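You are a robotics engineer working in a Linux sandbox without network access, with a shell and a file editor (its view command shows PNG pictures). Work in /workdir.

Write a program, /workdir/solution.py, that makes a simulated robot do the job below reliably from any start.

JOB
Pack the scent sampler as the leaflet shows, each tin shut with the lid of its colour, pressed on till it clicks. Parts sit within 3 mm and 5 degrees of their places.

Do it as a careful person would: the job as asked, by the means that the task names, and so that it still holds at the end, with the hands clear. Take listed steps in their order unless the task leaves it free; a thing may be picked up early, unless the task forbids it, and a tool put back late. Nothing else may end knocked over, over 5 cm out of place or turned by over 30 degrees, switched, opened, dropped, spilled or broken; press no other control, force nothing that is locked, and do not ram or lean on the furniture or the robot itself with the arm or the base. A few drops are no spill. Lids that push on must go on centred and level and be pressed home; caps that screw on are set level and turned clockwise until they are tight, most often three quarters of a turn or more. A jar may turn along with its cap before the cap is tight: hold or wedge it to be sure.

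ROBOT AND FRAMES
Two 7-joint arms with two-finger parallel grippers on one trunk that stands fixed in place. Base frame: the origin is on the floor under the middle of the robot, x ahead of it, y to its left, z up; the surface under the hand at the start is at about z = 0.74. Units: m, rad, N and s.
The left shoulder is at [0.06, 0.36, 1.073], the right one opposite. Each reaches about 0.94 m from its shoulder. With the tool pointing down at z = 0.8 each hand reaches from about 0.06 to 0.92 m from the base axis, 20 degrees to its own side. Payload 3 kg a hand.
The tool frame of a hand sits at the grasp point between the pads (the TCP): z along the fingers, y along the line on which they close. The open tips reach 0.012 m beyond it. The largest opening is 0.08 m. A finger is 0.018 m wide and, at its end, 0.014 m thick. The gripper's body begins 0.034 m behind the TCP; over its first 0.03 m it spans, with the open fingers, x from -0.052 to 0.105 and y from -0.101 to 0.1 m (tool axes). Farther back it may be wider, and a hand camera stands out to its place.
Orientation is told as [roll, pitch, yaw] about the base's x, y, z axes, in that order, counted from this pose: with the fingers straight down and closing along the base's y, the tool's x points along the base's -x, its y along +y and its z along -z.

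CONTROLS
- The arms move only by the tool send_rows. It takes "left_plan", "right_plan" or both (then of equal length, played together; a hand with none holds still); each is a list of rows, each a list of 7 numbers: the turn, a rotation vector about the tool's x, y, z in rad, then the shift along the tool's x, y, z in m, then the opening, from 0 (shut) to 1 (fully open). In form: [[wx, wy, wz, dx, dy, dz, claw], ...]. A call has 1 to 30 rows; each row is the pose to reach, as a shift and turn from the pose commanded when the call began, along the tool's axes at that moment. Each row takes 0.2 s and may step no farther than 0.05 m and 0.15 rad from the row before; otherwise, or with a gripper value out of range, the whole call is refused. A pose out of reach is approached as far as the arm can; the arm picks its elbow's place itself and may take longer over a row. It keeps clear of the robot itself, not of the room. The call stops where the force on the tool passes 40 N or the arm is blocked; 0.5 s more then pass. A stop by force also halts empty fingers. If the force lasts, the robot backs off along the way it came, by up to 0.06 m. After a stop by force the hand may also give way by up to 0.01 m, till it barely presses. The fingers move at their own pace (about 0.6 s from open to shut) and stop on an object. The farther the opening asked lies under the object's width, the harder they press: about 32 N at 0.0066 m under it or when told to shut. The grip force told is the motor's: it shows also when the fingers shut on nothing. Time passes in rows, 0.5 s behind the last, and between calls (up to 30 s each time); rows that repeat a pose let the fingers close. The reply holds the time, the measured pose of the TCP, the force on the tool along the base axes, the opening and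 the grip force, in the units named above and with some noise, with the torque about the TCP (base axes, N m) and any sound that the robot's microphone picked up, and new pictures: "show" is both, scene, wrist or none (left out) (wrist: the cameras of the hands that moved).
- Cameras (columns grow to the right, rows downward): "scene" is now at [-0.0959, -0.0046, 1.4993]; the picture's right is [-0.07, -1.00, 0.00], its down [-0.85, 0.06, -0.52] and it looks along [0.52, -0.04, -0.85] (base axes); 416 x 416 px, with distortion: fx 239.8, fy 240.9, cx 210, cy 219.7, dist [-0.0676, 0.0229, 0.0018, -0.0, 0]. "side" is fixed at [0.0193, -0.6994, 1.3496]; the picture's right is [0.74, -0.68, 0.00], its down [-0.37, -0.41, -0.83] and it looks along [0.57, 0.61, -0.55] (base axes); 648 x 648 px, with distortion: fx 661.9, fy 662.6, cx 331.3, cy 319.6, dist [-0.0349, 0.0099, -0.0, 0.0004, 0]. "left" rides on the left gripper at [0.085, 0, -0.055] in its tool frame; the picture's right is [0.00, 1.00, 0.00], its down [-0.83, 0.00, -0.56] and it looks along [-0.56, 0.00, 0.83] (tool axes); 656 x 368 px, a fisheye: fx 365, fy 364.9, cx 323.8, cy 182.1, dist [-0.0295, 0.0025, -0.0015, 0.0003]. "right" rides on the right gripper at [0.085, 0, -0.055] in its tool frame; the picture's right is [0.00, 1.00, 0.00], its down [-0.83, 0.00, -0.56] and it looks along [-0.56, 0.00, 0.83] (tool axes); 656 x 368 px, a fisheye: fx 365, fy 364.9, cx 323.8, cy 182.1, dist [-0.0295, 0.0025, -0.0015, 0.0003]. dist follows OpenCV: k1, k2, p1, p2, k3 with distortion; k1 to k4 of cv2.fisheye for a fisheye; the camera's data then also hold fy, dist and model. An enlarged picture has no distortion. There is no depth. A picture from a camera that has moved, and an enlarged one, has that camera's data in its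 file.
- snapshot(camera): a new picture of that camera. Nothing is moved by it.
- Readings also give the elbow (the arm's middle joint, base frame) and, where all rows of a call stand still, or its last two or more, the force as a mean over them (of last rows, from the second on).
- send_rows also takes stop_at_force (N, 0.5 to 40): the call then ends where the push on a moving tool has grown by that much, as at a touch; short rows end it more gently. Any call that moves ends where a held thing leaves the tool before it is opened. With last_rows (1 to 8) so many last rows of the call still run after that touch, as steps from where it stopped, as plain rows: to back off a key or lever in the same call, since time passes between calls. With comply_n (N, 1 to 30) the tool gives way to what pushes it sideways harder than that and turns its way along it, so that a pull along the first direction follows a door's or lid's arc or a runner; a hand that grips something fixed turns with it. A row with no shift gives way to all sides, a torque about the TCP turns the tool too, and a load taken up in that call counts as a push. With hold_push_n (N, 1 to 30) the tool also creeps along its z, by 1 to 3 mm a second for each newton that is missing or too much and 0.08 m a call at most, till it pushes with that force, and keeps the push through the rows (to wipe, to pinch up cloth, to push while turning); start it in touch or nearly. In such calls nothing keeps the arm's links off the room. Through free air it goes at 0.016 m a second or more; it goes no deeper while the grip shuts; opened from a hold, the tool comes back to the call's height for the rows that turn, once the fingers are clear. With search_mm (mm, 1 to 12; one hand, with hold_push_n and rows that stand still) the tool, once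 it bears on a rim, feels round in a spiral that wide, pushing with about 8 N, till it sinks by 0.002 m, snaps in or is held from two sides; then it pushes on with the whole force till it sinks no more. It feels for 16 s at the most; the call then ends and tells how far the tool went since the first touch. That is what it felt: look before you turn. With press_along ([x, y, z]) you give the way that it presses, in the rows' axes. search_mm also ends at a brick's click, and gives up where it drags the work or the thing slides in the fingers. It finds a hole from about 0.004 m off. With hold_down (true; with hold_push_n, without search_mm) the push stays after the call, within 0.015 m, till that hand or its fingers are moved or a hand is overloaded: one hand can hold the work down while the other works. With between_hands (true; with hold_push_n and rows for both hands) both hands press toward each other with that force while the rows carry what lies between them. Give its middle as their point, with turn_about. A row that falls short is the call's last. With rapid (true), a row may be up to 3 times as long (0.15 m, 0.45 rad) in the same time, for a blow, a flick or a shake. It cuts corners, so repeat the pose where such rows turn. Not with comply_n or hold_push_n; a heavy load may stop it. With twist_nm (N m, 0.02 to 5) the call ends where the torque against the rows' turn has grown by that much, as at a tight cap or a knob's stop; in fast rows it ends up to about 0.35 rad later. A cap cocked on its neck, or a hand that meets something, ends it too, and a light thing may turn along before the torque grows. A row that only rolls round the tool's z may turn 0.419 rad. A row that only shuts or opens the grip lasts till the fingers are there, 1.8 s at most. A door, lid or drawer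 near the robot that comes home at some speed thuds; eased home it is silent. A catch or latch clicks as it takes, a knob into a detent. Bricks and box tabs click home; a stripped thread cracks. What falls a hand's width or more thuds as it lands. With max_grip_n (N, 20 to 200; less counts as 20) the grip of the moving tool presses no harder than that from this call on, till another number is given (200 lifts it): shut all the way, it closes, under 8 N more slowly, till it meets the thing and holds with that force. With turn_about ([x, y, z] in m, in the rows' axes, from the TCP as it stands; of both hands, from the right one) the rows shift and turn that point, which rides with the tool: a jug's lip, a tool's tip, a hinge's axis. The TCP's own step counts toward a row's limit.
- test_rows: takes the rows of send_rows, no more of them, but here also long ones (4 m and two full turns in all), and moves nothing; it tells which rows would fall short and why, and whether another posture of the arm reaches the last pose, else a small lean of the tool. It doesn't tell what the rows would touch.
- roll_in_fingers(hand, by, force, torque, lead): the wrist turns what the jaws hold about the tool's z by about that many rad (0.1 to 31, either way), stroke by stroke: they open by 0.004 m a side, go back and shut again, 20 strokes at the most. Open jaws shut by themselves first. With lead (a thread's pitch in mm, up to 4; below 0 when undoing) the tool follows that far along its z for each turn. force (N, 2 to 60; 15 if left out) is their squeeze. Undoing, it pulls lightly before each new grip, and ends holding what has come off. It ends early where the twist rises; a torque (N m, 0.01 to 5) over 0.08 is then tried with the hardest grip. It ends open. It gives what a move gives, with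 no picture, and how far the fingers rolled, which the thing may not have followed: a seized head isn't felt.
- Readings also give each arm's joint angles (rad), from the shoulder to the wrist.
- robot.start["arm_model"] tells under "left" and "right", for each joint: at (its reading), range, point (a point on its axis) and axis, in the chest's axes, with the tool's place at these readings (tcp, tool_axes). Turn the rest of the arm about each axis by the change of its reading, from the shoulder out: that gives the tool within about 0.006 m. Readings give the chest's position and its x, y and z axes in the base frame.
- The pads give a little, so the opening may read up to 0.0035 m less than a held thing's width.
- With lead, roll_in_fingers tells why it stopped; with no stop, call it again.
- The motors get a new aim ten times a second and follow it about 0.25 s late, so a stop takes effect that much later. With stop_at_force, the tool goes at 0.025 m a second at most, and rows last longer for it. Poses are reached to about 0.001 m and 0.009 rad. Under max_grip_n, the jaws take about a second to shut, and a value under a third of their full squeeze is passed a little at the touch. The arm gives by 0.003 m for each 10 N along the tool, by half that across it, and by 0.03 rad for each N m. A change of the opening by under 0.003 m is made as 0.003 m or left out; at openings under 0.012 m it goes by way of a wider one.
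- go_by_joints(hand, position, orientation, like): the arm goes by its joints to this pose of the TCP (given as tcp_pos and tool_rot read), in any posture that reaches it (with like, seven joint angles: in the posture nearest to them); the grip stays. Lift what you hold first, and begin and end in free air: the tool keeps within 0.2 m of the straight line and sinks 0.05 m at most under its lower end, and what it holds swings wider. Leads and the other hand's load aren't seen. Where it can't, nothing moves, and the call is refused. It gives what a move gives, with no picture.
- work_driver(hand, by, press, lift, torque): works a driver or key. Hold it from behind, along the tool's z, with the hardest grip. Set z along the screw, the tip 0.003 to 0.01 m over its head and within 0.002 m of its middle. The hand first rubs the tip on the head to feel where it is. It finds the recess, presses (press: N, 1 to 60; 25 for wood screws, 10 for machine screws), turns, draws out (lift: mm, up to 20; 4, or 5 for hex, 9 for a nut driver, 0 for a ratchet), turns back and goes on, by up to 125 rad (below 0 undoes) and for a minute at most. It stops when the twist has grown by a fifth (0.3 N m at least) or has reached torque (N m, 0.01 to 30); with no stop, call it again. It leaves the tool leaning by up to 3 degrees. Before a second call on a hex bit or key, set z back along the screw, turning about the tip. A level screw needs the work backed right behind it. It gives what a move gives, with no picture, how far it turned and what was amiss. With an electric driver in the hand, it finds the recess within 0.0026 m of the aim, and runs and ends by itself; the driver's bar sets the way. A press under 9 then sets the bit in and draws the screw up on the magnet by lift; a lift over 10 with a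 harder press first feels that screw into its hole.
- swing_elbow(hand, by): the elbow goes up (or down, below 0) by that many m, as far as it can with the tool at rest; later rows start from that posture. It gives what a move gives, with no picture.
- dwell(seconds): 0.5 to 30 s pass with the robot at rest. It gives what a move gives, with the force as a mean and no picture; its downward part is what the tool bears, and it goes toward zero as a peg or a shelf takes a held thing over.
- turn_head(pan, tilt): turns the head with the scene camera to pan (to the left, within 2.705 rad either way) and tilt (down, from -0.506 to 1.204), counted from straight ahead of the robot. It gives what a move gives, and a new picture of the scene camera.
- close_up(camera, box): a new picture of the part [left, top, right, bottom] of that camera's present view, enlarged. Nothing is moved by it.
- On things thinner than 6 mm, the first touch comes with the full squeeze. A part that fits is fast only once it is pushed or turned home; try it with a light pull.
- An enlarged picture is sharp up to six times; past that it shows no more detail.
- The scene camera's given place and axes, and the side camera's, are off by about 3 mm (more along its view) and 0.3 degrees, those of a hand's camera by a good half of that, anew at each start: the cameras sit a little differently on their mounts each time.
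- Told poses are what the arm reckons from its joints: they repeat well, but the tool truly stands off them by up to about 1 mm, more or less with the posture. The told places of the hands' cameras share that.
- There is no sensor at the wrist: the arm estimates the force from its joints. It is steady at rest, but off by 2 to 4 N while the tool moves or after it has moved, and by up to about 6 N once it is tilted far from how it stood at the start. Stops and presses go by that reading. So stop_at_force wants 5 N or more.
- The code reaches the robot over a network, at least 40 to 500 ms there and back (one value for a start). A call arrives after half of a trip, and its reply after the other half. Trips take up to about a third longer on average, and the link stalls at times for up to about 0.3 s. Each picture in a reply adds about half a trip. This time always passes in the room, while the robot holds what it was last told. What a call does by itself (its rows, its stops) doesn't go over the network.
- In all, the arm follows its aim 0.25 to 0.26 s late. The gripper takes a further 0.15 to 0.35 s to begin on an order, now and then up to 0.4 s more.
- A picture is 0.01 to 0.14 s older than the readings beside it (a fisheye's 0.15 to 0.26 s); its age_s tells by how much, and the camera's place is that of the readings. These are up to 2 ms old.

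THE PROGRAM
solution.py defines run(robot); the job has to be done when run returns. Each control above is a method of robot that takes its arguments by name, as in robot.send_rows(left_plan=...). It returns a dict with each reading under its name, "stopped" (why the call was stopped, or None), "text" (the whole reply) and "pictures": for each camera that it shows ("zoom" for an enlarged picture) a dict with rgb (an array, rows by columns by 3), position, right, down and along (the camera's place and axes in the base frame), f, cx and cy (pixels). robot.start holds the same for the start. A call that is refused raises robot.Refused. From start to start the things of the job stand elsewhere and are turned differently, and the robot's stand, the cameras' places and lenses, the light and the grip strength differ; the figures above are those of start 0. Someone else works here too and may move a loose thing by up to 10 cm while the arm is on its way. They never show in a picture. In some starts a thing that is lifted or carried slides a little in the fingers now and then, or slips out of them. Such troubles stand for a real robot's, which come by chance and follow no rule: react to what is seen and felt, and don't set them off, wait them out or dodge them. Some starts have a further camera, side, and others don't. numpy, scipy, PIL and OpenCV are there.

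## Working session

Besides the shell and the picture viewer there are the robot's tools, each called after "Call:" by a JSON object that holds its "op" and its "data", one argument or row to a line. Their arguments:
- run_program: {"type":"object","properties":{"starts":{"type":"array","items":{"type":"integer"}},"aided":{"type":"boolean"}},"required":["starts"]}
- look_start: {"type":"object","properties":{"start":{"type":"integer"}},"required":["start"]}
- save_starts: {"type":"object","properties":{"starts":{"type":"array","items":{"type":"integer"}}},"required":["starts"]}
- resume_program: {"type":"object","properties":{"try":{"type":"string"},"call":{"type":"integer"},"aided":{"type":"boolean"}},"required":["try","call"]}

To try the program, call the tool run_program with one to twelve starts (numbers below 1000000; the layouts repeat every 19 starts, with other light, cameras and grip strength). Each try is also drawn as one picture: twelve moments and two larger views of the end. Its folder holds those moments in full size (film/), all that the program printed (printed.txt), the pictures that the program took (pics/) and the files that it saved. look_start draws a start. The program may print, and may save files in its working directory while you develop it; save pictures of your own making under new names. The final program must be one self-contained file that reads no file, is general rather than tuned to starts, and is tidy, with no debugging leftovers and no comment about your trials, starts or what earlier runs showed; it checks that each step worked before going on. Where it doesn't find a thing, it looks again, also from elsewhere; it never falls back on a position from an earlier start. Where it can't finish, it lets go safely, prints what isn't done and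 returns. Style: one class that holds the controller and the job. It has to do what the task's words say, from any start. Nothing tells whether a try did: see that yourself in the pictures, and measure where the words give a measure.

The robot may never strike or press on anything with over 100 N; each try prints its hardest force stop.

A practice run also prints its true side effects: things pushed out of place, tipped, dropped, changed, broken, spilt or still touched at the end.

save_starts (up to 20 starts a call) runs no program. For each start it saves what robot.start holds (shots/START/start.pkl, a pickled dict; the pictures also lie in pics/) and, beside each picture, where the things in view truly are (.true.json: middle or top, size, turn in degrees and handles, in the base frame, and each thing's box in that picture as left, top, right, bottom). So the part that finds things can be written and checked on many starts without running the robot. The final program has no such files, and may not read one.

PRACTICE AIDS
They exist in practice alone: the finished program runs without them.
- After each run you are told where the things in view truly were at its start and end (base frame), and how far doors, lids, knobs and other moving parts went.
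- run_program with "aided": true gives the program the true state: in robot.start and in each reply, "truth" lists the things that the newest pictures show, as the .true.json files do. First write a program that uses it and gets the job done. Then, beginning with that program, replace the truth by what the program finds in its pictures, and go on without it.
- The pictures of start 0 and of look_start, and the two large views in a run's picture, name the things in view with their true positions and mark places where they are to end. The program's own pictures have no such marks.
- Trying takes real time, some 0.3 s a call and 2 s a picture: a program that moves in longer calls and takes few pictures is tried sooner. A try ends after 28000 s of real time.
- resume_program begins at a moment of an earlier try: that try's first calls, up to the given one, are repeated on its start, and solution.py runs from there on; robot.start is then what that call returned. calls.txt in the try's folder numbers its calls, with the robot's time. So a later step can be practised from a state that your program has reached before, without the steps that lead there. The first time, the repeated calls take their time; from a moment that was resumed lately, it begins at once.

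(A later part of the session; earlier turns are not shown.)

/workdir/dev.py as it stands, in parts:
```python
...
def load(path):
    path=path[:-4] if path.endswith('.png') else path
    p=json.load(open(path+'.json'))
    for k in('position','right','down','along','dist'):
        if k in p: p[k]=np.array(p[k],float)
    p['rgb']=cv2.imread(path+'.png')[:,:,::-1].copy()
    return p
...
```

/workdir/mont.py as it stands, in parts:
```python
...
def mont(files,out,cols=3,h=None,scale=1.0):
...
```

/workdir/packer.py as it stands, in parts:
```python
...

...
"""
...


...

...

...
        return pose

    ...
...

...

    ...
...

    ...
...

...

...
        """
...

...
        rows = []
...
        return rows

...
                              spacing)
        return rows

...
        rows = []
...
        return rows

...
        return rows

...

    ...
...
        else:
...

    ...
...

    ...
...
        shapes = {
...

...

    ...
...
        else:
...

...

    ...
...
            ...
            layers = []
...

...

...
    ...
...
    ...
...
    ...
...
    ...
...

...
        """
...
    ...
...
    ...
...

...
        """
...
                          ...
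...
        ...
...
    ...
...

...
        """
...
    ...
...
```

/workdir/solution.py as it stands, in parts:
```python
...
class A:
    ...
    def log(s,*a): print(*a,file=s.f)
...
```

View /workdir/v/a.png

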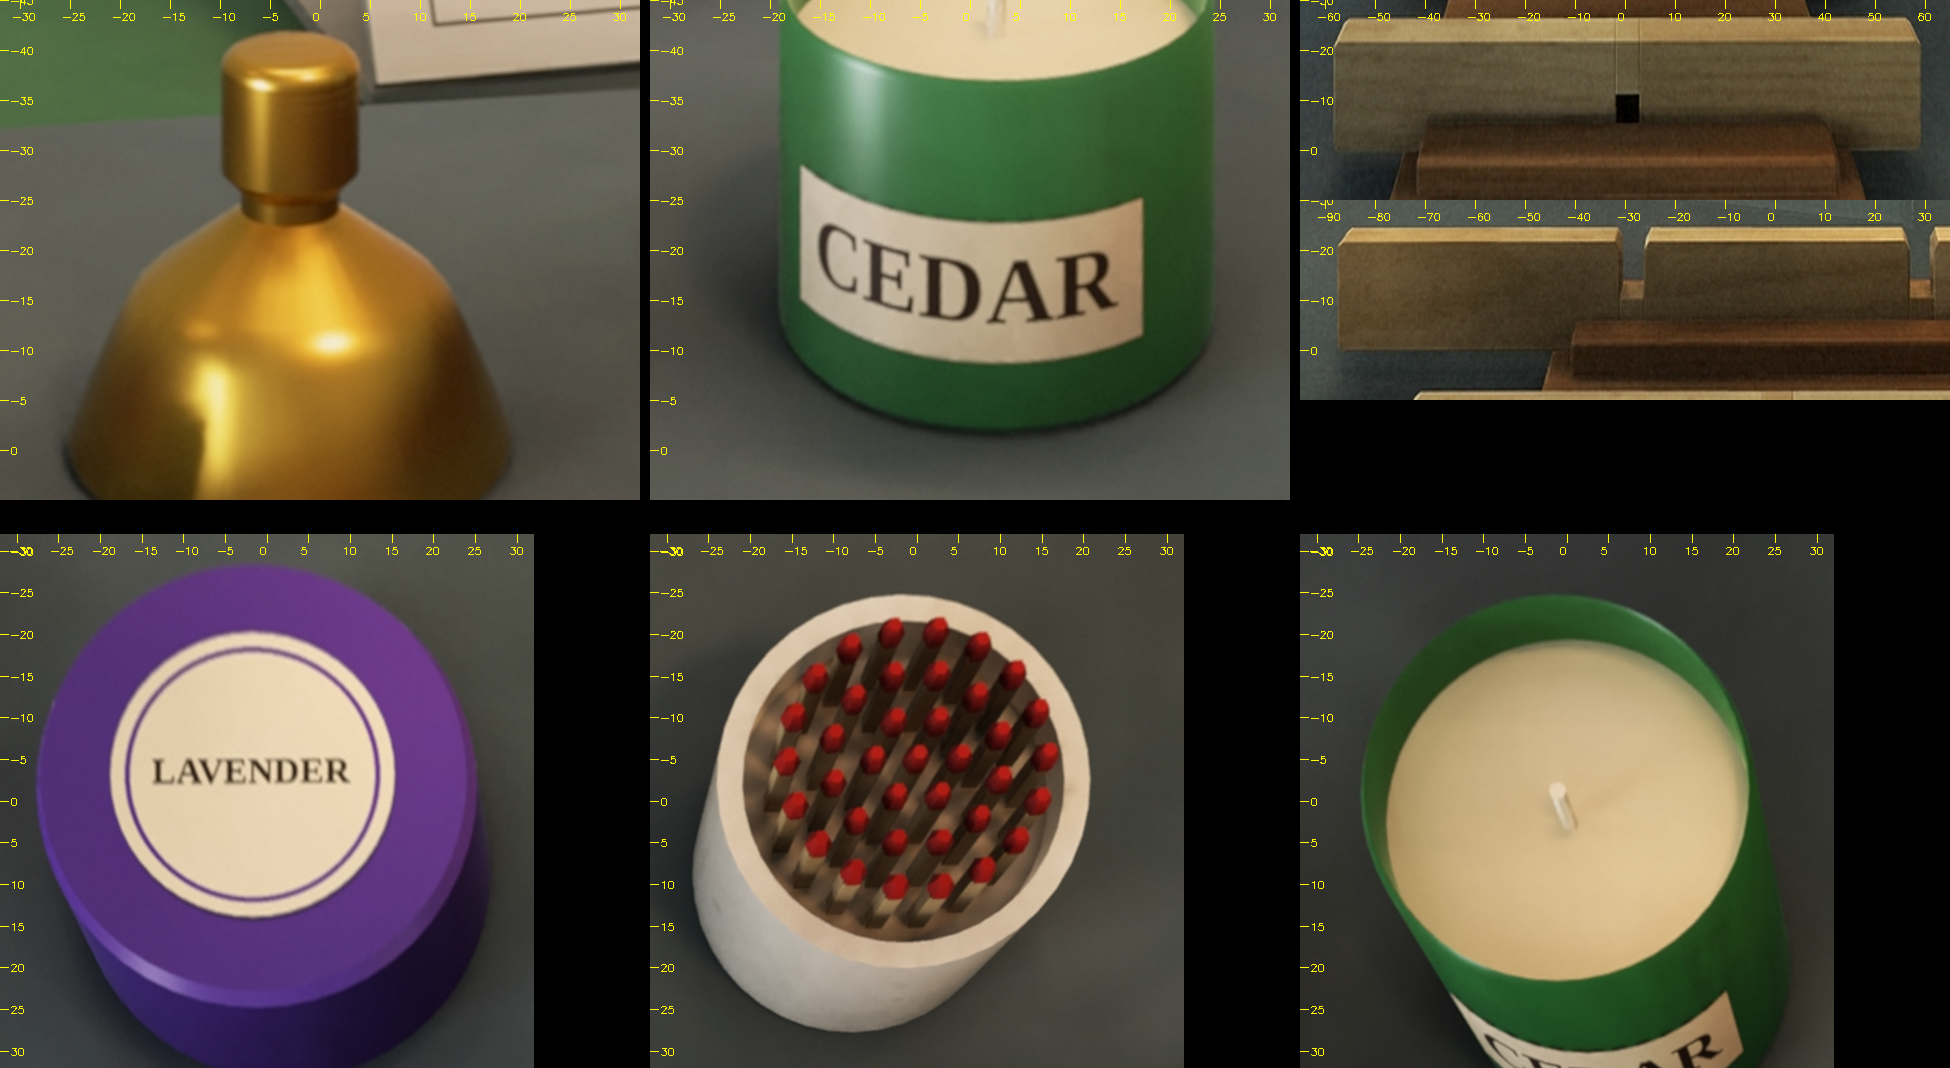

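```bash
mkdir -p /workdir/src; cd /workdir; cat > src/p1_head.py <<'E'
"""Packs the scent sampler: dividers, tins, lids, match pot, snuffer bell and cover.

Things are found by fitting their outlines to the hand cameras' pictures. Each one is then
moved with a grasp that is checked for reach and clearance, and is looked at again over its
place and after it is let go. Poses are 4 x 4 matrices in the base frame; a thing's own frame
has its origin in the middle of its underside, z up and its front (plate, label) toward -y.
"""
from types import SimpleNamespace as Record

import cv2
import numpy as np
from scipy.spatial import ConvexHull
from scipy.spatial.transform import Rotation

HANDS = ("left", "right")
COLOURS = ("purple", "orange", "green", "pink")
UP = np.array([0.0, 0.0, 1.0])
TOOL_DOWN = np.diag([-1.0, 1.0, -1.0, 1.0])
MM = 0.001

# Paints as (hue, hue tolerance, least saturation, most saturation, least value), hue in degrees.
PAINTS = {
    "purple": (275, 25, 0.30, 1.0, 0.05),
    "orange": (22, 8, 0.68, 1.0, 0.38),
    "green": (122, 28, 0.35, 1.0, 0.05),
    "pink": (348, 15, 0.33, 0.8, 0.25),
    "cream": (40, 180, 0.0, 0.46, 0.52),
    "white": (40, 180, 0.0, 0.42, 0.36),
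    "red": (6, 13, 0.48, 1.0, 0.10),
    "brass": (40, 11, 0.58, 1.0, 0.12),
    "walnut": (18, 8, 0.40, 0.85, 0.05),
    "oak": (26, 7, 0.48, 0.82, 0.15),
    "birch": (37, 9, 0.28, 0.70, 0.25),
}


class Trouble(Exception):
    """A step did not go as planned."""


class Packer:
    """The controller and the job."""

    # ------------------------------------------------------------------ geometry

    @staticmethod
    def frame(position=(0, 0, 0), turn=(0, 0, 0)):
        """Pose(s) from positions and rotation vectors."""
        position, turn = np.asarray(position, float), np.asarray(turn, float)
        count = np.broadcast_shapes(position.shape[:-1], turn.shape[:-1])
        pose = np.zeros(count + (4, 4))
        pose[..., :3, :3] = Rotation.from_rotvec(turn.reshape(-1, 3)).as_matrix().reshape(
            turn.shape[:-1] + (3, 3))
        pose[..., :3, 3] = position
        pose[..., 3, 3] = 1.0
        return pose

    @staticmethod
    def apply(pose, points):
        return points @ np.swapaxes(pose[..., :3, :3], -1, -2) + pose[..., None, :3, 3]

    @staticmethod
    def shifted(pose, by):
        pose = pose.copy()
        pose[..., :3, 3] += by
        return pose

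    @staticmethod
    def unit(vector):
        vector = np.asarray(vector, float)
        return vector / (np.linalg.norm(vector, axis=-1, keepdims=True) + 1e-12)

    @staticmethod
    def wrap(angle, period=2 * np.pi):
        return (angle + period / 2) % period - period / 2

    @staticmethod
    def yaw(pose):
        return np.arctan2(pose[..., 1, 0], pose[..., 0, 0])

    @staticmethod
    def tilt(pose):
        return np.arccos(np.clip(pose[..., 2, 2], -1, 1))

    @staticmethod
    def turn_between(first, second):
        """Rotation vector, in base axes, that takes the first pose to the second."""
        return Rotation.from_matrix(second[:3, :3] @ first[:3, :3].T).as_rotvec()

    def nudged(self, pose, shift, turn, pivot):
        """Pose(s) turned about the own point `pivot` and shifted, both in base axes."""
        centre = self.apply(pose, pivot[None])[..., 0, :]
        return self.frame(centre + shift, turn) @ self.shifted(pose, -centre)

    # ------------------------------------------------------------------ shapes

    @staticmethod
    def convex(corners):
        """A convex solid: its face planes, corners and bounding sphere. Corners in mm."""
        corners = np.asarray(corners, float) * MM
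        planes = np.unique(ConvexHull(corners).equations.round(6), axis=0)
        centre = (corners.min(0) + corners.max(0)) / 2
        return Record(planes=planes, corners=corners, centre=centre,
                      radius=np.linalg.norm(corners - centre, axis=1).max())

    def block(self, xs, ys, zs):
        return self.convex([(x, y, z) for x in xs for y in ys for z in zs])

    def drum(self, *rings, sides=24):
        """The convex solid round the z axis through rings of (radius, height)."""
        angles = np.arange(sides) * 2 * np.pi / sides
        return self.convex([(r * np.cos(a), r * np.sin(a), z) for r, z in rings for a in angles])

    def line(self, start, end, face, other, always=False, spacing=7.0):
        """Edge samples, each a row of point, tangent, both faces' normals and `always`.

        An edge shows where it is an outline; with `always`, wherever either face shows.
        """
        start, end = np.asarray(start, float), np.asarray(end, float)
        count = max(1, round(np.linalg.norm(end - start) / spacing))
        along = self.unit(end - start)
        return [np.r_[(start + (end - start) * (k + 0.5) / count) * MM, along, face, other, always]
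                for k in range(count)]

    def loop(self, outline, z, face, always=False, spacing=7.0, inward=False):
        """Samples of a level polygon, counter-clockwise, between a level face and its walls."""
        rows = []
        for start, end in zip(outline, list(outline[1:]) + [outline[0]]):
            wall = self.unit([end[1] - start[1], start[0] - end[0], 0]) * (-1 if inward else 1)
            rows += self.line((*start, z), (*end, z), face, wall, always, spacing)
        return rows

    def prism(self, outline, low, high, always=False, spacing=7.0):
        """Samples of all the edges of an upright prism."""
        rows = self.loop(outline, high, UP, always, spacing)
        rows += self.loop(outline, low, -UP, always, spacing)
        walls = [self.unit([b[1] - a[1], a[0] - b[0], 0])
                 for a, b in zip(outline, list(outline[1:]) + [outline[0]])]
        for k, corner in enumerate(outline):
            rows += self.line((*corner, low), (*corner, high), walls[k - 1], walls[k], False,
                              spacing)
        return rows

    def ring(self, radius, z, face, other, always=False, count=36):
        """Samples of a circle round the z axis; normals are given as (outward, upward)."""
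        rows = []
        for angle in np.arange(count) * 2 * np.pi / count:
            out = np.array([np.cos(angle), np.sin(angle), 0])
            rows.append(np.r_[(out * radius + UP * z) * MM, np.cross(UP, out),
                              self.unit(out * face[0] + UP * face[1]),
                              self.unit(out * other[0] + UP * other[1]), always])
        return rows

    def flank(self, low, high, levels, count=30):
        """Samples of the side of a cone between two rings of (radius, height)."""
        rows, half = [], np.pi / count
        for angle in np.arange(count) * 2 * half:
            out = np.array([[np.cos(a), np.sin(a), 0] for a in (angle, angle - half, angle + half)])
            faces = self.unit(out[1:] * (high[1] - low[1]) + UP * (low[0] - high[0]))
            start, end = out[0] * low[0] + UP * low[1], out[0] * high[0] + UP * high[1]
            rows += self.line(start, end, *faces, spacing=np.linalg.norm(end - start) / levels)
        return rows

    def band(self, radius, z, normal, paint, count=8):
        """Paint samples round the z axis, each as (point, normal, paint)."""
        outs = [np.array([np.cos(a), np.sin(a), 0])
                for a in (np.arange(count) + 0.5) * 2 * np.pi / count]
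        return [(out * radius + UP * z, out * normal[0] + UP * normal[1], paint) for out in outs]

    def shape(self, edges, paints, solids, **more):
        edges = np.array(edges, np.float32)
        corners = np.vstack([solid.corners for solid in solids])
        centre = (corners.min(0) + corners.max(0)) / 2
        fields = dict(
            points=edges[:, :3], tangents=edges[:, 3:6], faces=edges[:, 6:9],
            others=edges[:, 9:12], always=edges[:, 12] > 0,
            spots=np.array([paint[0] for paint in paints], np.float32) * np.float32(MM),
            spot_faces=self.unit([paint[1] for paint in paints]).astype(np.float32),
            paints=np.array([list(PAINTS).index(paint[2]) for paint in paints]),
            solids=solids, opaque=solids, corners=corners, centre=centre,
            radius=np.linalg.norm(corners - centre, axis=1).max(), height=corners[:, 2].max(),
            period=0.0)
        return Record(**{**fields, **more})

    @staticmethod
    def oblong(x, y):
        return [(-x, -y), (x, -y), (x, y), (-x, y)]

    def case_shape(self):
        edges = self.loop(self.oblong(85, 56), 30, UP, True, inward=True)
        slots = [(88.9, 0, 1, 0), (-88.9, 0, -1, 0)]
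        slots += [(x, 59.9 * side, 0, side) for x in (-29, 29) for side in (-1, 1)]
        edges = [row for row in edges
                 if all(np.hypot(row[0] / MM - x, row[1] / MM - y) > 6 for x, y, _, _ in slots)]
        for x, y, out_x, out_y in slots:
            out, side = np.array([out_x, out_y, 0.0]), np.array([-out_y, out_x, 0.0])
            back = np.array([x, y, 30.0])
            edges += self.line(back - 2 * side, back + 2 * side, UP, -out, True, 2)
        edges += self.loop(self.oblong(93, 64), 28, UP)
        edges += [row for row in self.prism(self.oblong(100, 71), 0, 8)
                  if row[1] > -70 * MM or abs(row[0]) > 40 * MM]
        edges += self.prism([(-38, -87), (38, -87), (38, -71), (-38, -71)], 0, 8, spacing=6)
        paints = [((x, y, 30), UP, "walnut") for x in (-70, -10, 10, 70) for y in (-60, 60)]
        paints += [((x, y, 30), UP, "walnut") for x in (-89, 89) for y in (-30, 30)]
        paints += [((x, -81, 8), UP, "brass") for x in (-34, -20, -6, 6, 20, 34)]
        solids = [self.block((-100, 100), (-71, 71), (0, 8)),
                  self.block((-38, 38), (-87, -71), (0, 8))]
        for side in (-1, 1):
            solids.append(self.convex([(x, side * y, z) for x in (-91, 91)
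                                       for y, z in ((56, 8), (64, 8), (64, 28), (62, 30), (56, 30))]))
            solids.append(self.convex([(side * x, y, z) for y in (-62, 62)
                                       for x, z in ((85, 8), (93, 8), (93, 28), (91, 30), (85, 30))]))
        return self.shape(edges, paints, solids, period=2 * np.pi)

    def divider_shape(self, half, notches):
        """A slat with notches at the given x; they open upward if there are two."""
        def comb(y, deep):
            return [(x + dx, z) for x in notches
                    for dx, z in ((-2.4, y), (-2.4, deep), (2.4, deep), (2.4, y))]
        if len(notches) == 2:
            outline = [(-half, 0), (half, 0), (half, 22)] + comb(22, 11)[::-1] + [(-half, 22)]
        else:
            outline = [(-half, 0)] + comb(0, 11) + [(half, 0), (half, 22), (-half, 22)]
        edges = np.array(self.prism(outline, -2, 2, True, 5))
        for start in (0, 3, 6, 9):
            edges[:, start:start + 3] = edges[:, [start, start + 2, start + 1]] * [1, -1, 1]
        xs = np.linspace(8 - half, half - 8, 6)
        paints = [((x, 2 * side, z), (0, side, 0), "birch") for x in xs for side in (-1, 1)
                  for z in (10, 18)]
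        paints += [((x, 0, z), (0, 0, z - 1), "birch") for x in xs for z in (0, 22)]
        return self.shape(edges, paints, [self.block((-half, half), (-2, 2), (0, 22))],
                          period=np.pi, half=half * MM)

    def tin_shape(self, colour):
        edges = self.ring(23.9, 35.9, (0, 1), (1, 0)) + self.ring(23.2, 35.9, (0, 1), (-1, 0))
        edges += self.ring(23.9, 0.2, (0, -1), (1, 0)) + self.flank((24, 2), (24, 34), 4)
        paints = self.band(24, 30, (1, 0), colour, 12) + self.band(24, 5, (1, 0), colour)
        paints += self.band(7, 33, (0, 1), "cream", 4) + self.band(14, 0, (0, -1), colour, 6)
        return self.shape(edges, paints, [self.drum((24, 0), (24, 35.9))], width=48 * MM,
                          opaque=[self.drum((24, 0), (24, 30)), self.drum((22.8, 0), (22.8, 35.9))])

    def lid_shape(self, colour):
        edges = self.ring(26.3, 9.9, (0, 1), (1, 0)) + self.ring(26.4, 0, (0, -1), (1, 0))
        edges += self.ring(17, 10.4, (0, 1), (0, 1), True, 28)
        edges += self.flank((26.5, 1), (26.5, 9), 1)
        paints = self.band(21.5, 10.4, (0, 1), colour, 10) + self.band(9, 10.4, (0, 1), "cream", 6)
        paints += self.band(26.5, 5, (1, 0), colour, 6) + self.band(12, 3, (0, -1), colour)
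        return self.shape(edges, paints, [self.drum((26.5, 0), (26.5, 10.4))], width=53 * MM)

    def pot_shape(self):
        edges = self.ring(22.5, 31, (0, 1), (1, 0)) + self.ring(22.4, 0.2, (0, -1), (1, 0))
        edges += self.ring(19.4, 31, (0, 1), (-1, 0)) + self.flank((22.5, 2), (22.5, 29), 4)
        paints = self.band(22.5, 22, (1, 0), "white", 10) + self.band(21, 31, (0, 1), "white", 6)
        paints += self.band(8, 38, (0, 1), "red", 6) + self.band(12, 0, (0, -1), "white", 6)
        solids = [self.drum((22.5, 0), (22.5, 31)), self.drum((17.5, 31), (17.5, 40))]
        return self.shape(edges, paints, solids, width=45 * MM)

    def bell_shape(self):
        edges = self.ring(22.4, 0.2, (0, -1), (1, 0.42)) + self.flank((22.5, 0), (15.8, 16), 2)
        edges += self.ring(15.6, 16.2, (1, 0.42), (0.62, 0.8)) + self.flank((6.8, 29), (6.8, 38), 2)
        edges += self.ring(6.4, 39.4, (0, 1), (1, 0), count=18)
        paints = self.band(19, 8, (1, 0.42), "brass") + self.band(11, 20, (0.6, 0.8), "brass", 6)
        paints += self.band(12, 0, (0, -1), "brass", 6) + [((0, 0, 40), UP, "brass")]
        solids = [self.drum((22.5, 0), (15.7, 16.2), (5, 25)),
                  self.drum((6.8, 25), (6.8, 38.5), (5.5, 40), sides=12)]
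        return self.shape(edges, paints, solids, width=13.6 * MM)

    def cover_shape(self):
        knob = [(13 * np.cos(a), 13 * np.sin(a)) for a in np.arange(8) * np.pi / 4]
        edges = self.prism(self.oblong(97, 68), 0, 50.5, spacing=8)
        edges += self.loop(self.oblong(97, 68), 50.5, UP, True, 9)
        edges += self.prism(knob, 51, 71, spacing=3.5)
        paints = self.band(7, 71, (0, 1), "walnut") + self.band(12, 62, (1, 0), "walnut")
        solids = [self.block((-97, 97), (-68, 68), (0, 50.5)),
                  self.drum((13, 50.5), (13, 71), sides=8)]
        return self.shape(edges, paints, solids, opaque=solids[1:], period=np.pi, width=24 * MM)

    def stand_shape(self):
        edges = self.prism(self.oblong(45, 55), 0, 6, spacing=5)
        paints = [((x, y, 6), UP, "oak") for x in (-30, 0, 30) for y in (-20, 20)]
        solids = [self.block((-45, 45), (-55, 55), (0, 6))]
        solids += [self.block((-40, 40), (y - 7, y + 7), (6, 13)) for y in (-40, 0, 40)]
        return self.shape(edges, paints, solids, period=np.pi)

    def leaflet_shape(self):
        """A sheet that leans back on its foot; the frame lies under its lower edge."""
        lean = self.frame(turn=(1.107, 0, 0))
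        edges = np.array(self.loop([(-210, 0), (210, 0), (210, 297), (-210, 297)], 0, UP, True, 14))
        edges[:, :12] = (edges[:, :12].reshape(-1, 3) @ lean[:3, :3].T).reshape(-1, 12)
        sheet = [(x, y, 0) for x in (-204, -20, 204) for y in (15, 60, 120, 180)]
        paints = [(lean[:3, :3] @ spot, lean[:3, 2], "cream") for spot in sheet]
        solid = self.convex([(x, y, z) for x in (-210, 210)
                             for y, z in ((0, 0), (190, 0), (133, 265.6))])
        return self.shape(edges, paints, [solid], period=2 * np.pi, sheet=lean)

    def board_shape(self):
        edges = self.prism(self.oblong(400, 165), 0, 12, spacing=14)
        return self.shape(edges, [((0, 0, 12), UP, "white")],
                          [self.block((-400, 400), (-165, 165), (0, 12))], period=np.pi)

    def make_shapes(self):
        shapes = {
            "board": self.board_shape(), "leaflet": self.leaflet_shape(),
            "case": self.case_shape(), "cover": self.cover_shape(), "stand": self.stand_shape(),
            "long divider": self.divider_shape(88, (-29, 29)),
            "first short divider": self.divider_shape(59, (0,)),
            "second short divider": self.divider_shape(59, (0,)),
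            "match pot": self.pot_shape(), "snuffer bell": self.bell_shape()}
        for colour in COLOURS:
            shapes[colour + " tin"] = self.tin_shape(colour)
            shapes[colour + " lid"] = self.lid_shape(colour)
        return shapes

    def hand_solids(self, gap):
        """The fingers at this opening, then the gripper's body, camera and wrist (tool frame)."""
        inner, solids = gap / MM / 2, []
        for side in (-1, 1):
            solids.append(self.block((-9, 9), (side * inner, side * (inner + 14)), (-10, 12)))
            solids.append(self.convex([(x, side * (inner + y), z) for x in (-11, 11) for y, z in
                                       ((4, -8), (16, -2), (28, -36), (4, -36))]))
        return solids
E
cat > src/p2_see.py <<'E'

    # ------------------------------------------------------------------ pictures

    @staticmethod
    def project(picture, points):
        """Pixel coordinates of points in the base frame."""
        local = (points - picture.position.astype(points.dtype)) @ picture.axes.astype(points.dtype)
        x, y, z = local[..., 0], local[..., 1], local[..., 2]
        if picture.dist is None:
            scale = 1 / np.maximum(z, 1e-4)
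        else:
            radius = np.hypot(x, y) + 1e-9
            angle = np.arctan2(radius, z)
            square, k = np.minimum(angle * angle, 2.0), picture.dist
            scale = angle / radius * (
                1 + square * (k[0] + square * (k[1] + square * (k[2] + square * k[3]))))
        return np.stack([picture.cx + picture.f * x * scale, picture.cy + picture.fy * y * scale], -1)

    def develop(self, raw, screens=()):
        """A reply's picture made ready for use. `screens` are (pose, solids) that hide things."""
        rgb = raw["rgb"].astype(np.float32)
        fisheye = raw.get("model") == "fisheye"
        picture = Record(
            position=np.array(raw["position"], float), f=float(raw["f"]),
            axes=self.unit([raw["right"], raw["down"], raw["along"]]).T,
            fy=float(raw.get("fy", raw["f"])), cx=float(raw["cx"]), cy=float(raw["cy"]),
            dist=[float(k) for k in raw["dist"]] if fisheye else None, rgb=rgb,
            size=np.array(rgb.shape[1::-1]), screens=list(screens), fields={},
            tone=np.log(cv2.GaussianBlur(rgb, (0, 0), 0.8 if fisheye else 1.0) + 20))
        slope = np.hypot(cv2.Sobel(picture.tone, -1, 1, 0), cv2.Sobel(picture.tone, -1, 0, 1)) / 8
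        picture.grain = max(0.008, 2.0 * float(np.median(np.linalg.norm(slope, axis=2))))
        hsv = cv2.cvtColor(cv2.GaussianBlur(rgb, (0, 0), 1.0) / 255, cv2.COLOR_RGB2HSV)
        hue, saturation, value = hsv[..., 0], hsv[..., 1], hsv[..., 2]
        picture.paints = np.stack([
            np.clip(1 + (spread - np.abs(self.wrap(hue - middle, 360))) / 4, 0, 1)
            * np.clip(1 + np.minimum(saturation - least, most - saturation) / 0.08, 0, 1)
            * np.clip(value / dimmest * 4 - 3, 0, 1)
            for middle, spread, least, most, dimmest in PAINTS.values()])
        return picture

    @staticmethod
    def edge_field(picture, slack):
        """For 8 directions, how well each pixel lies on such an edge, give or take `slack` px."""
        if 0 not in picture.fields:
            across = cv2.Sobel(picture.tone, -1, 1, 0) / 8
            down = cv2.Sobel(picture.tone, -1, 0, 1) / 8
            total, layers = (across ** 2 + down ** 2).sum(2), []
            for angle in np.arange(8) * np.pi / 8:
                power = ((down * np.float32(np.cos(angle)) - across * np.float32(np.sin(angle)))
                         ** 2).sum(2)
                crest = cv2.dilate(power, np.ones((5, 5), np.uint8))
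                layers.append(power / (power + (1.5 * picture.grain) ** 2)
                              * (power / (total + 1e-9)) ** 3 * np.sqrt(power / (crest + 1e-9)))
            picture.fields[0] = np.stack(layers).astype(np.float32)
        if slack not in picture.fields:
            layers = []
            for layer in picture.fields[0]:
                for step in range(slack):
                    kernel = cv2.getStructuringElement((cv2.MORPH_CROSS, cv2.MORPH_RECT)[step % 2],
                                                       (3, 3))
                    layer = np.maximum(layer, cv2.dilate(layer, kernel) - 0.8 / (slack + 1))
                layers.append(layer)
            picture.fields[slack] = np.stack(layers)
        return picture.fields[slack]

    def hidden(self, eye, points, screens):
        """Which points cannot be seen from `eye` for the (pose, solids) in the way."""
        result = np.zeros(len(points), bool)
        for pose, solids in screens:
            inverse = np.linalg.inv(pose)
            origin = self.apply(inverse, eye[None])[0]
            rays = self.apply(inverse, points) - origin
            lengths = (rays ** 2).sum(1)
            for solid in solids:
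                nearest = np.clip(rays @ (solid.centre - origin) / lengths, 0, 1)
                gaps = np.linalg.norm(origin + rays * nearest[:, None] - solid.centre, axis=1)
                near = np.flatnonzero((gaps < solid.radius) & ~result)
                if len(near):
                    outside = solid.planes[:, :3] @ origin + solid.planes[:, 3] + 0.4 * MM
                    rate = rays[near] @ solid.planes[:, :3].T
                    crossing = -outside / np.where(np.abs(rate) < 1e-9, 1e-9, rate)
                    enter = np.where(rate <= -1e-9, crossing, 0).max(1)
                    leave = np.where(rate > -1e-9, crossing, 1).min(1)
                    result[near] = np.maximum(enter, 0) < np.minimum(leave, 1)
        return result

    def showing(self, shape, poses, picture):
        """Which edge samples and paint samples face the camera, for each of the poses."""
        eyes = np.einsum("nji,nj->ni", poses[:, :3, :3], picture.position - poses[:, :3, 3])
        eyes = eyes.astype(np.float32)
        first = eyes @ shape.faces.T > (shape.faces * shape.points).sum(1)
        second = eyes @ shape.others.T > (shape.others * shape.points).sum(1)
        spots = eyes @ shape.spot_faces.T - (shape.spot_faces * shape.spots).sum(1)
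        return ((first != second) | (shape.always & first),
                spots > 0.25 * np.linalg.norm(eyes, axis=1, keepdims=True))

    def pixels(self, picture, points):
        """Nearest columns and rows of points, and whether they lie in the picture."""
        spots = np.rint(self.project(picture, points)).astype(np.int32)
        inside = ((spots >= 2) & (spots < picture.size - 2)).all(-1)
        spots[~inside] = 0
        return spots[..., 0], spots[..., 1], inside

    def paint_match(self, shape, poses, picture):
        """How well the thing's paints show at each of the poses, from 0 to 1."""
        columns, rows, inside = self.pixels(picture, self.apply(poses.astype(np.float32),
                                                                shape.spots))
        shown = self.showing(shape, poses, picture)[1] & inside
        values = picture.paints[shape.paints, rows, columns] * shown
        shares = [(values[:, group].sum(1) + 0.3) / (shown[:, group].sum(1) + 0.6)
                  for group in (shape.paints == paint for paint in set(shape.paints))]
        return np.sqrt(np.min(shares, 0) * values.sum(1) / (shown.sum(1) + 0.5))

    def edge_match(self, shape, poses, picture, slack, thinning=1):
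        """How well the thing's edges show at each of the poses, from 0 to 1."""
        shown = self.showing(shape, poses, picture)[0][:, ::thinning]
        which, sample = np.nonzero(shown)
        single = poses.astype(np.float32)
        points = self.apply(single, shape.points[::thinning])[which, sample]
        tangents = (shape.tangents[::thinning] @ np.swapaxes(single[:, :3, :3], 1, 2))[which, sample]
        way = self.project(picture, points + tangents * np.float32(MM)) - self.project(picture, points)
        direction = np.rint(np.arctan2(way[:, 1], way[:, 0]) * 8 / np.pi).astype(int) % 8
        columns, rows, inside = self.pixels(picture, points)
        values = np.where(inside, self.edge_field(picture, slack)[direction, rows, columns], 0.25)
        return np.bincount(which, values, len(poses)) / (shown.sum(1) + 2)

    def search(self, shape, poses, pictures, freedom, keep=4):
        """Climbs from the likeliest of many poses to a few that fit the pictures best.

        `freedom` is how far (three shifts, three turns) the poses lie from their neighbours.
        """
        def rate(batch, scale):
            total = 0
            for picture in pictures:
                reach = np.linalg.norm(batch[:, :3, 3].mean(0) - picture.position)
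                slack = min((1, 2, 4, 7), key=lambda s: abs(s - scale * 4 * MM * picture.f / reach))
                total += (self.edge_match(shape, batch, picture, slack,
                                          max(1, len(shape.points) // 150) | 1)
                          * (0.3 + self.paint_match(shape, batch, picture)))
            return total

        def best(batch, scale, count, apart):
            scores = np.concatenate([rate(batch[k:k + 1500], scale)
                                     for k in range(0, len(batch), 1500)])
            marks = self.apply(batch, shape.centre + shape.radius * np.array(
                [[0, 0, 0], [0, 0, 1], [1, 0, 0]][:3 if shape.period > 4 else 2]))
            if shape.period:
                along = batch[:, :3, 0]
                marks = np.concatenate([marks, shape.radius * along[:, :, None] * along[:, None] / 2], 1)
            chosen = []
            while len(chosen) < count and scores.max() > 0:
                chosen.append(int(np.argmax(scores)))
                scores[np.abs(marks - marks[chosen[-1]]).max((1, 2)) < apart] = 0
            return batch[chosen]

        if len(poses) > 3000:
            paint = sum(np.concatenate([self.paint_match(shape, poses[k:k + 5000], picture)
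                                        for k in range(0, len(poses), 5000)])
                        for picture in pictures)
            poses = poses[np.argsort(-paint)[:max(3000, min(len(poses) // 8, 12000))]]
        if not len(poses):
            return poses
        for scale, count, apart in ((1.0, 8 * keep, 0.006), (0.7, 4 * keep, 0.008),
                                    (0.5, 2 * keep, 0.01), (0.3, keep, 0.012)):
            poses = best(poses, scale, count, apart)
            if not len(poses):
                return poses
            steps = self.random.normal(size=(len(poses), 16 * np.count_nonzero(freedom), 6))
            steps *= np.asarray(freedom) * scale * 0.7
            steps[:, 0] = 0
            poses = self.nudged(poses[:, None], steps[..., :3], steps[..., 3:], shape.centre)
            poses = poses.reshape(-1, 4, 4)
        return best(poses, 0.25, keep, 0.012)

    def visible_edges(self, shape, pose, picture, screens):
        """Indices of the edge samples that the picture should show."""
        chosen = np.flatnonzero(self.showing(shape, pose[None], picture)[0][0])
        points = self.apply(pose, shape.points[chosen].astype(float))
        inside = self.pixels(picture, points)[2]
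        chosen, points = chosen[inside], points[inside]
        screens = [(pose, shape.opaque)] + picture.screens + list(screens)
        return chosen[~self.hidden(picture.position, points, screens)]

    def edge_offsets(self, shape, pose, picture, chosen, window):
        """Looks across each chosen edge sample for the edge, within about `window` metres.

        Returns the rates of the samples' crosswise motion with the pose, their offsets
        (both in metres at the sample) and how clearly each edge was seen.
        """
        points = self.apply(pose, shape.points[chosen].astype(float))
        spots = self.project(picture, points)
        rates = np.stack([self.project(picture, points + 1e-4 * axis) - spots
                          for axis in np.eye(3)], -1) / 1e-4
        along = np.einsum("nij,nj->ni", rates, shape.tangents[chosen] @ pose[:3, :3].T)
        scale = picture.f / np.linalg.norm(points - picture.position, axis=1)
        end_on = np.linalg.norm(along, axis=1) < 0.25 * scale
        along = self.unit(along)
        across = along[:, ::-1] * [-1, 1]
        spread = np.maximum(window * scale, 0.9)[:, None]
        steps = np.arange(-np.ceil(2.5 * spread.max()) - 1, np.ceil(2.5 * spread.max()) + 1.1, 0.5)
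        lanes = np.linspace(-1, 1, 5) * np.clip(1.2 * MM * scale, 1.5, 8)[:, None]
        grid = (spots[:, None, None] + across[:, None, None] * steps[:, None]
                + (along[:, None] * lanes[..., None])[:, :, None]).astype(np.float32)
        grid = grid.reshape(-1, len(steps), 2)
        profile = cv2.remap(picture.tone, grid[..., 0], grid[..., 1], cv2.INTER_LINEAR,
                            borderMode=cv2.BORDER_REPLICATE).reshape(len(points), 5, -1, 3).mean(1)
        slope = np.linalg.norm(profile[:, 3:] - profile[:, :-3], axis=2) / 1.5
        steps = steps[:-3] + 0.75
        crest = np.zeros_like(slope, bool)
        crest[:, 1:-1] = (slope[:, 1:-1] >= slope[:, :-2]) & (slope[:, 1:-1] > slope[:, 2:])
        strength = slope ** 2 / (slope ** 2 + picture.grain ** 2)
        merit = crest * strength * slope ** 0.5 * np.exp(-0.5 * (steps / spread) ** 2)
        rows, peak = np.arange(len(points)), np.clip(merit.argmax(1), 1, len(steps) - 2)
        before, top, after = slope[rows, peak - 1], slope[rows, peak], slope[rows, peak + 1]
        offset = steps[peak] + np.clip(0.25 * (after - before) / (2 * top - before - after + 1e-9),
                                       -0.25, 0.25)
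        clarity = strength[rows, peak] * np.exp(-0.5 * (offset / spread[:, 0] / 1.3) ** 2)
        pull = np.einsum("ni,nij->nj", across, rates) / scale[:, None]
        lever = points - self.apply(pose, shape.centre[None])
        return np.hstack([pull, np.cross(lever, pull)]), offset / scale, clarity * ~end_on

    def fit(self, shape, pose, pictures, doubt, screens=(), window=2 * MM, axes=np.eye(3)):
        """Fits a pose to the edges in the pictures.

        `doubt` is how far the given pose may be off, in three shifts and three turns along
        `axes`. The result holds the pose, the share of the edges and of the paints that
        were seen where they belong, and how many edge samples were in view.
        """
        weights = np.kron(np.eye(2), axes.T) / np.asarray(doubt, float)[:, None]
        prior, moved, clarity = weights.T @ weights, np.zeros(6), np.zeros(0)
        for turn, size in enumerate(np.r_[np.geomspace(window, 0.45 * MM, 6), 0.45 * MM]):
            if turn % 2 == 0:
                views = [(p, self.visible_edges(shape, pose, p, screens)) for p in pictures]
                views = [view for view in views if len(view[1])]
            if not views:
                return Record(pose=pose, edges=0.0, paint=0.0, count=0, score=0.0)
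            rates, offsets, clarity = map(np.concatenate, zip(
                *[self.edge_offsets(shape, pose, p, chosen, size) for p, chosen in views]))
            step = np.zeros(6)
            for _ in range(3):
                miss = (offsets - rates @ step) / max(0.7 * size, 0.3 * MM)
                trust = clarity / (1 + miss ** 2) / (0.35 * MM) ** 2 * min(1, 40 / len(miss))
                step = np.linalg.solve((rates.T * trust) @ rates + prior,
                                       (rates.T * trust) @ offsets - prior @ moved)
            moved += step
            pose = self.nudged(pose, step[:3], step[3:], shape.centre)
        paints = [self.paint_seen(shape, pose, picture, screens) for picture, _ in views]
        edges, paint = float(clarity.sum() / (len(clarity) + 3)), float(np.mean(paints))
        return Record(pose=pose, edges=edges, paint=paint, count=len(clarity),
                      score=edges * min(1.0, 0.15 + 1.4 * paint))

    def paint_seen(self, shape, pose, picture, screens):
        """The share of the thing's unhidden paint samples that show their paint."""
        points = self.apply(pose, shape.spots.astype(float))
        columns, rows, shown = self.pixels(picture, points)
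        shown &= self.showing(shape, pose[None], picture)[1][0]
        shown &= ~self.hidden(picture.position, points, picture.screens + list(screens))
        values = picture.paints[shape.paints, rows, columns]
        shares = [(values[group].sum() + 0.4) / (group.sum() + 0.6)
                  for group in (shown & (shape.paints == paint) for paint in set(shape.paints))]
        return float(np.sqrt(min(shares) * (values[shown].sum() + 0.4) / (shown.sum() + 0.6)))
E
cat > build.py <<'E'
import sys,glob
src=''.join(open(f).read() for f in sorted(glob.glob('/workdir/src/p*.py')))
open('/workdir/packer.py','w').write(src)
if len(sys.argv)>1:
    open('/workdir/solution.py','w').write(src+(open('/workdir/src/'+sys.argv[1]+'.py').read() if sys.argv[1]!='final' else ''))
E
cat >> dev.py <<'E'
def mk():
    import packer
    P=packer.Packer.__new__(packer.Packer); P.random=np.random.default_rng(0); P.shapes=P.make_shapes(); return P
def draw(P,pic,items,scale=1,gain=1.3):
    im=(255*(pic.rgb[:,:,::-1]/255.)**(1/gain)).astype(np.uint8); im=cv2.resize(im,None,fx=scale,fy=scale,interpolation=cv2.INTER_CUBIC)
    for it in items:
        sh,pose=it[:2]; ch=P.visible_edges(sh,pose,pic,it[2] if len(it)>2 else [])
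        for u,v in P.project(pic,P.apply(pose,sh.points[ch].astype(float))):
            cv2.circle(im,(int(((u+.5)*scale-.5)*16),int(((v+.5)*scale-.5)*16)),18,(255,255,0),-1,cv2.LINE_AA,4)
    return im
E
python3 build.py; cat > t1.py <<'E'
from dev import *
import time
P=mk(); S=P.shapes; ims=[]; free=[.01,.01,.01,.02,.02,.1]
def go(f,name,pos,yaw):
    pic=P.develop(load(f)); t=time.time(); sh=S[name]; pose=P.frame(pos,[0,0,np.radians(yaw)])
    c=P.search(sh,pose[None],[pic],[.003,.003,0,0,0,.02 if sh.period else 0],1)[0]
    r=P.fit(sh,c,[pic],free if sh.period else [.01,.01,.01,.004,.004,1e-5])
    print(name,np.round((r.pose[:3,3]-pos)*1000,2),np.round(P.turn_between(pose,r.pose),4),'e%.2f p%.2f n%d %.2fs grain %.3f'%(r.edges,r.paint,r.count,time.time()-t,pic.grain))
    ims.append(draw(P,pic,[(sh,r.pose)])); return r,pic
A='runs/005_start0/pics/'; B='runs/004_start0/pics/'
for k in('006','010','015','019','024','029','034','038'): go(A+k+'_zoom','case',[0.573,-0.092,0.752],-90)
ims=ims[4:6]
for k in('052','055'): go(A+k+'_zoom','cover',[0.62,-0.312,0.752],80)
go(B+'015_zoom','long divider',[0.493,-0.362,0.758],-90); go(B+'020_zoom','stand',[0.453,-0.362,0.752],-90)
go(B+'025_zoom','snuffer bell',[0.603,0.062,0.752],0); go(B+'026_zoom','green tin',[0.538,0.168,0.752],0); go(B+'033_zoom','green tin',[0.538,0.168,0.752],0)
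go(B+'027_zoom','match pot',[0.486,0.077,0.752],0); go(B+'031_zoom','purple lid',[0.433,0.173,0.752],0); go(B+'032_zoom','snuffer bell',[0.603,0.062,0.752],0)
mont(ims,'v/a.png',4,scale=0.75)
E
python3 t1.py
```

```text
case [-1.37  0.43 -1.3 ] [0.0023 0.0079 0.0028] e0.74 p0.72 n262 0.23s grain 0.031
case [-0.25  0.38  0.01] [-0.025  -0.0023  0.0036] e0.75 p0.85 n231 0.19s grain 0.031
case [0.19 0.15 0.95] [-0.024  -0.0002  0.0053] e0.72 p0.89 n257 0.16s grain 0.033
case [-0.36 -0.43 -0.25] [-0.0172  0.0024 -0.0003] e0.71 p0.89 n258 0.16s grain 0.031
case [-0.32 -1.04 -0.93] [-0.0044 -0.0183  0.0028] e0.75 p0.69 n200 0.16s grain 0.034
case [ 0.34  0.14 -1.28] [-0.003  -0.013  -0.0012] e0.69 p0.50 n201 0.16s grain 0.032
case [ 0.8   0.15 -1.21] [-0.0112 -0.0029  0.0009] e0.82 p0.80 n231 0.15s grain 0.030
case [ 1.2  -0.59 -1.03] [-0.0081 -0.0008  0.0015] e0.82 p0.76 n257 0.15s grain 0.028
cover [ 0.49 -0.2  -5.04] [0.0023 0.0007 0.0034] e0.84 p0.98 n192 0.16s grain 0.021
cover [ 1.03 -0.23 -4.12] [0.0069 0.0012 0.001 ] e0.83 p0.98 n192 0.16s grain 0.024
long divider [ 0.44  0.47 -0.42] [-0.0001  0.0057  0.0025] e0.85 p0.95 n123 0.15s grain 0.035
stand [ 3.82 -0.31 -0.8 ] [-0.0014  0.0022  0.0026] e0.58 p0.52 n66 0.14s grain 0.037
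snuffer bell [ 2.62  1.89 -1.02] [0.0006 0.0003 0.    ] e0.89 p0.98 n48 0.12s grain 0.012
green tin [ 2.97  1.95 -2.33] [ 0.0008  0.0001 -0.    ] e0.92 p0.97 n60 0.12s grain 0.012
green tin [ 3.39  2.36 -0.96] [ 0.0008 -0.0001 -0.    ] e0.92 p0.97 n61 0.13s grain 0.014
match pot [2.6  1.53 0.5 ] [ 0.0011  0.0012 -0.    ] e0.95 p0.18 n59 0.13s grain 0.012
purple lid [1.94 1.38 0.4 ] [-0.0004  0.0014 -0.    ] e0.92 p0.98 n66 0.13s grain 0.011
snuffer bell [ 2.02  2.89 -0.17] [0.0003 0.0005 0.    ] e0.87 p0.96 n41 0.14s grain 0.015
```

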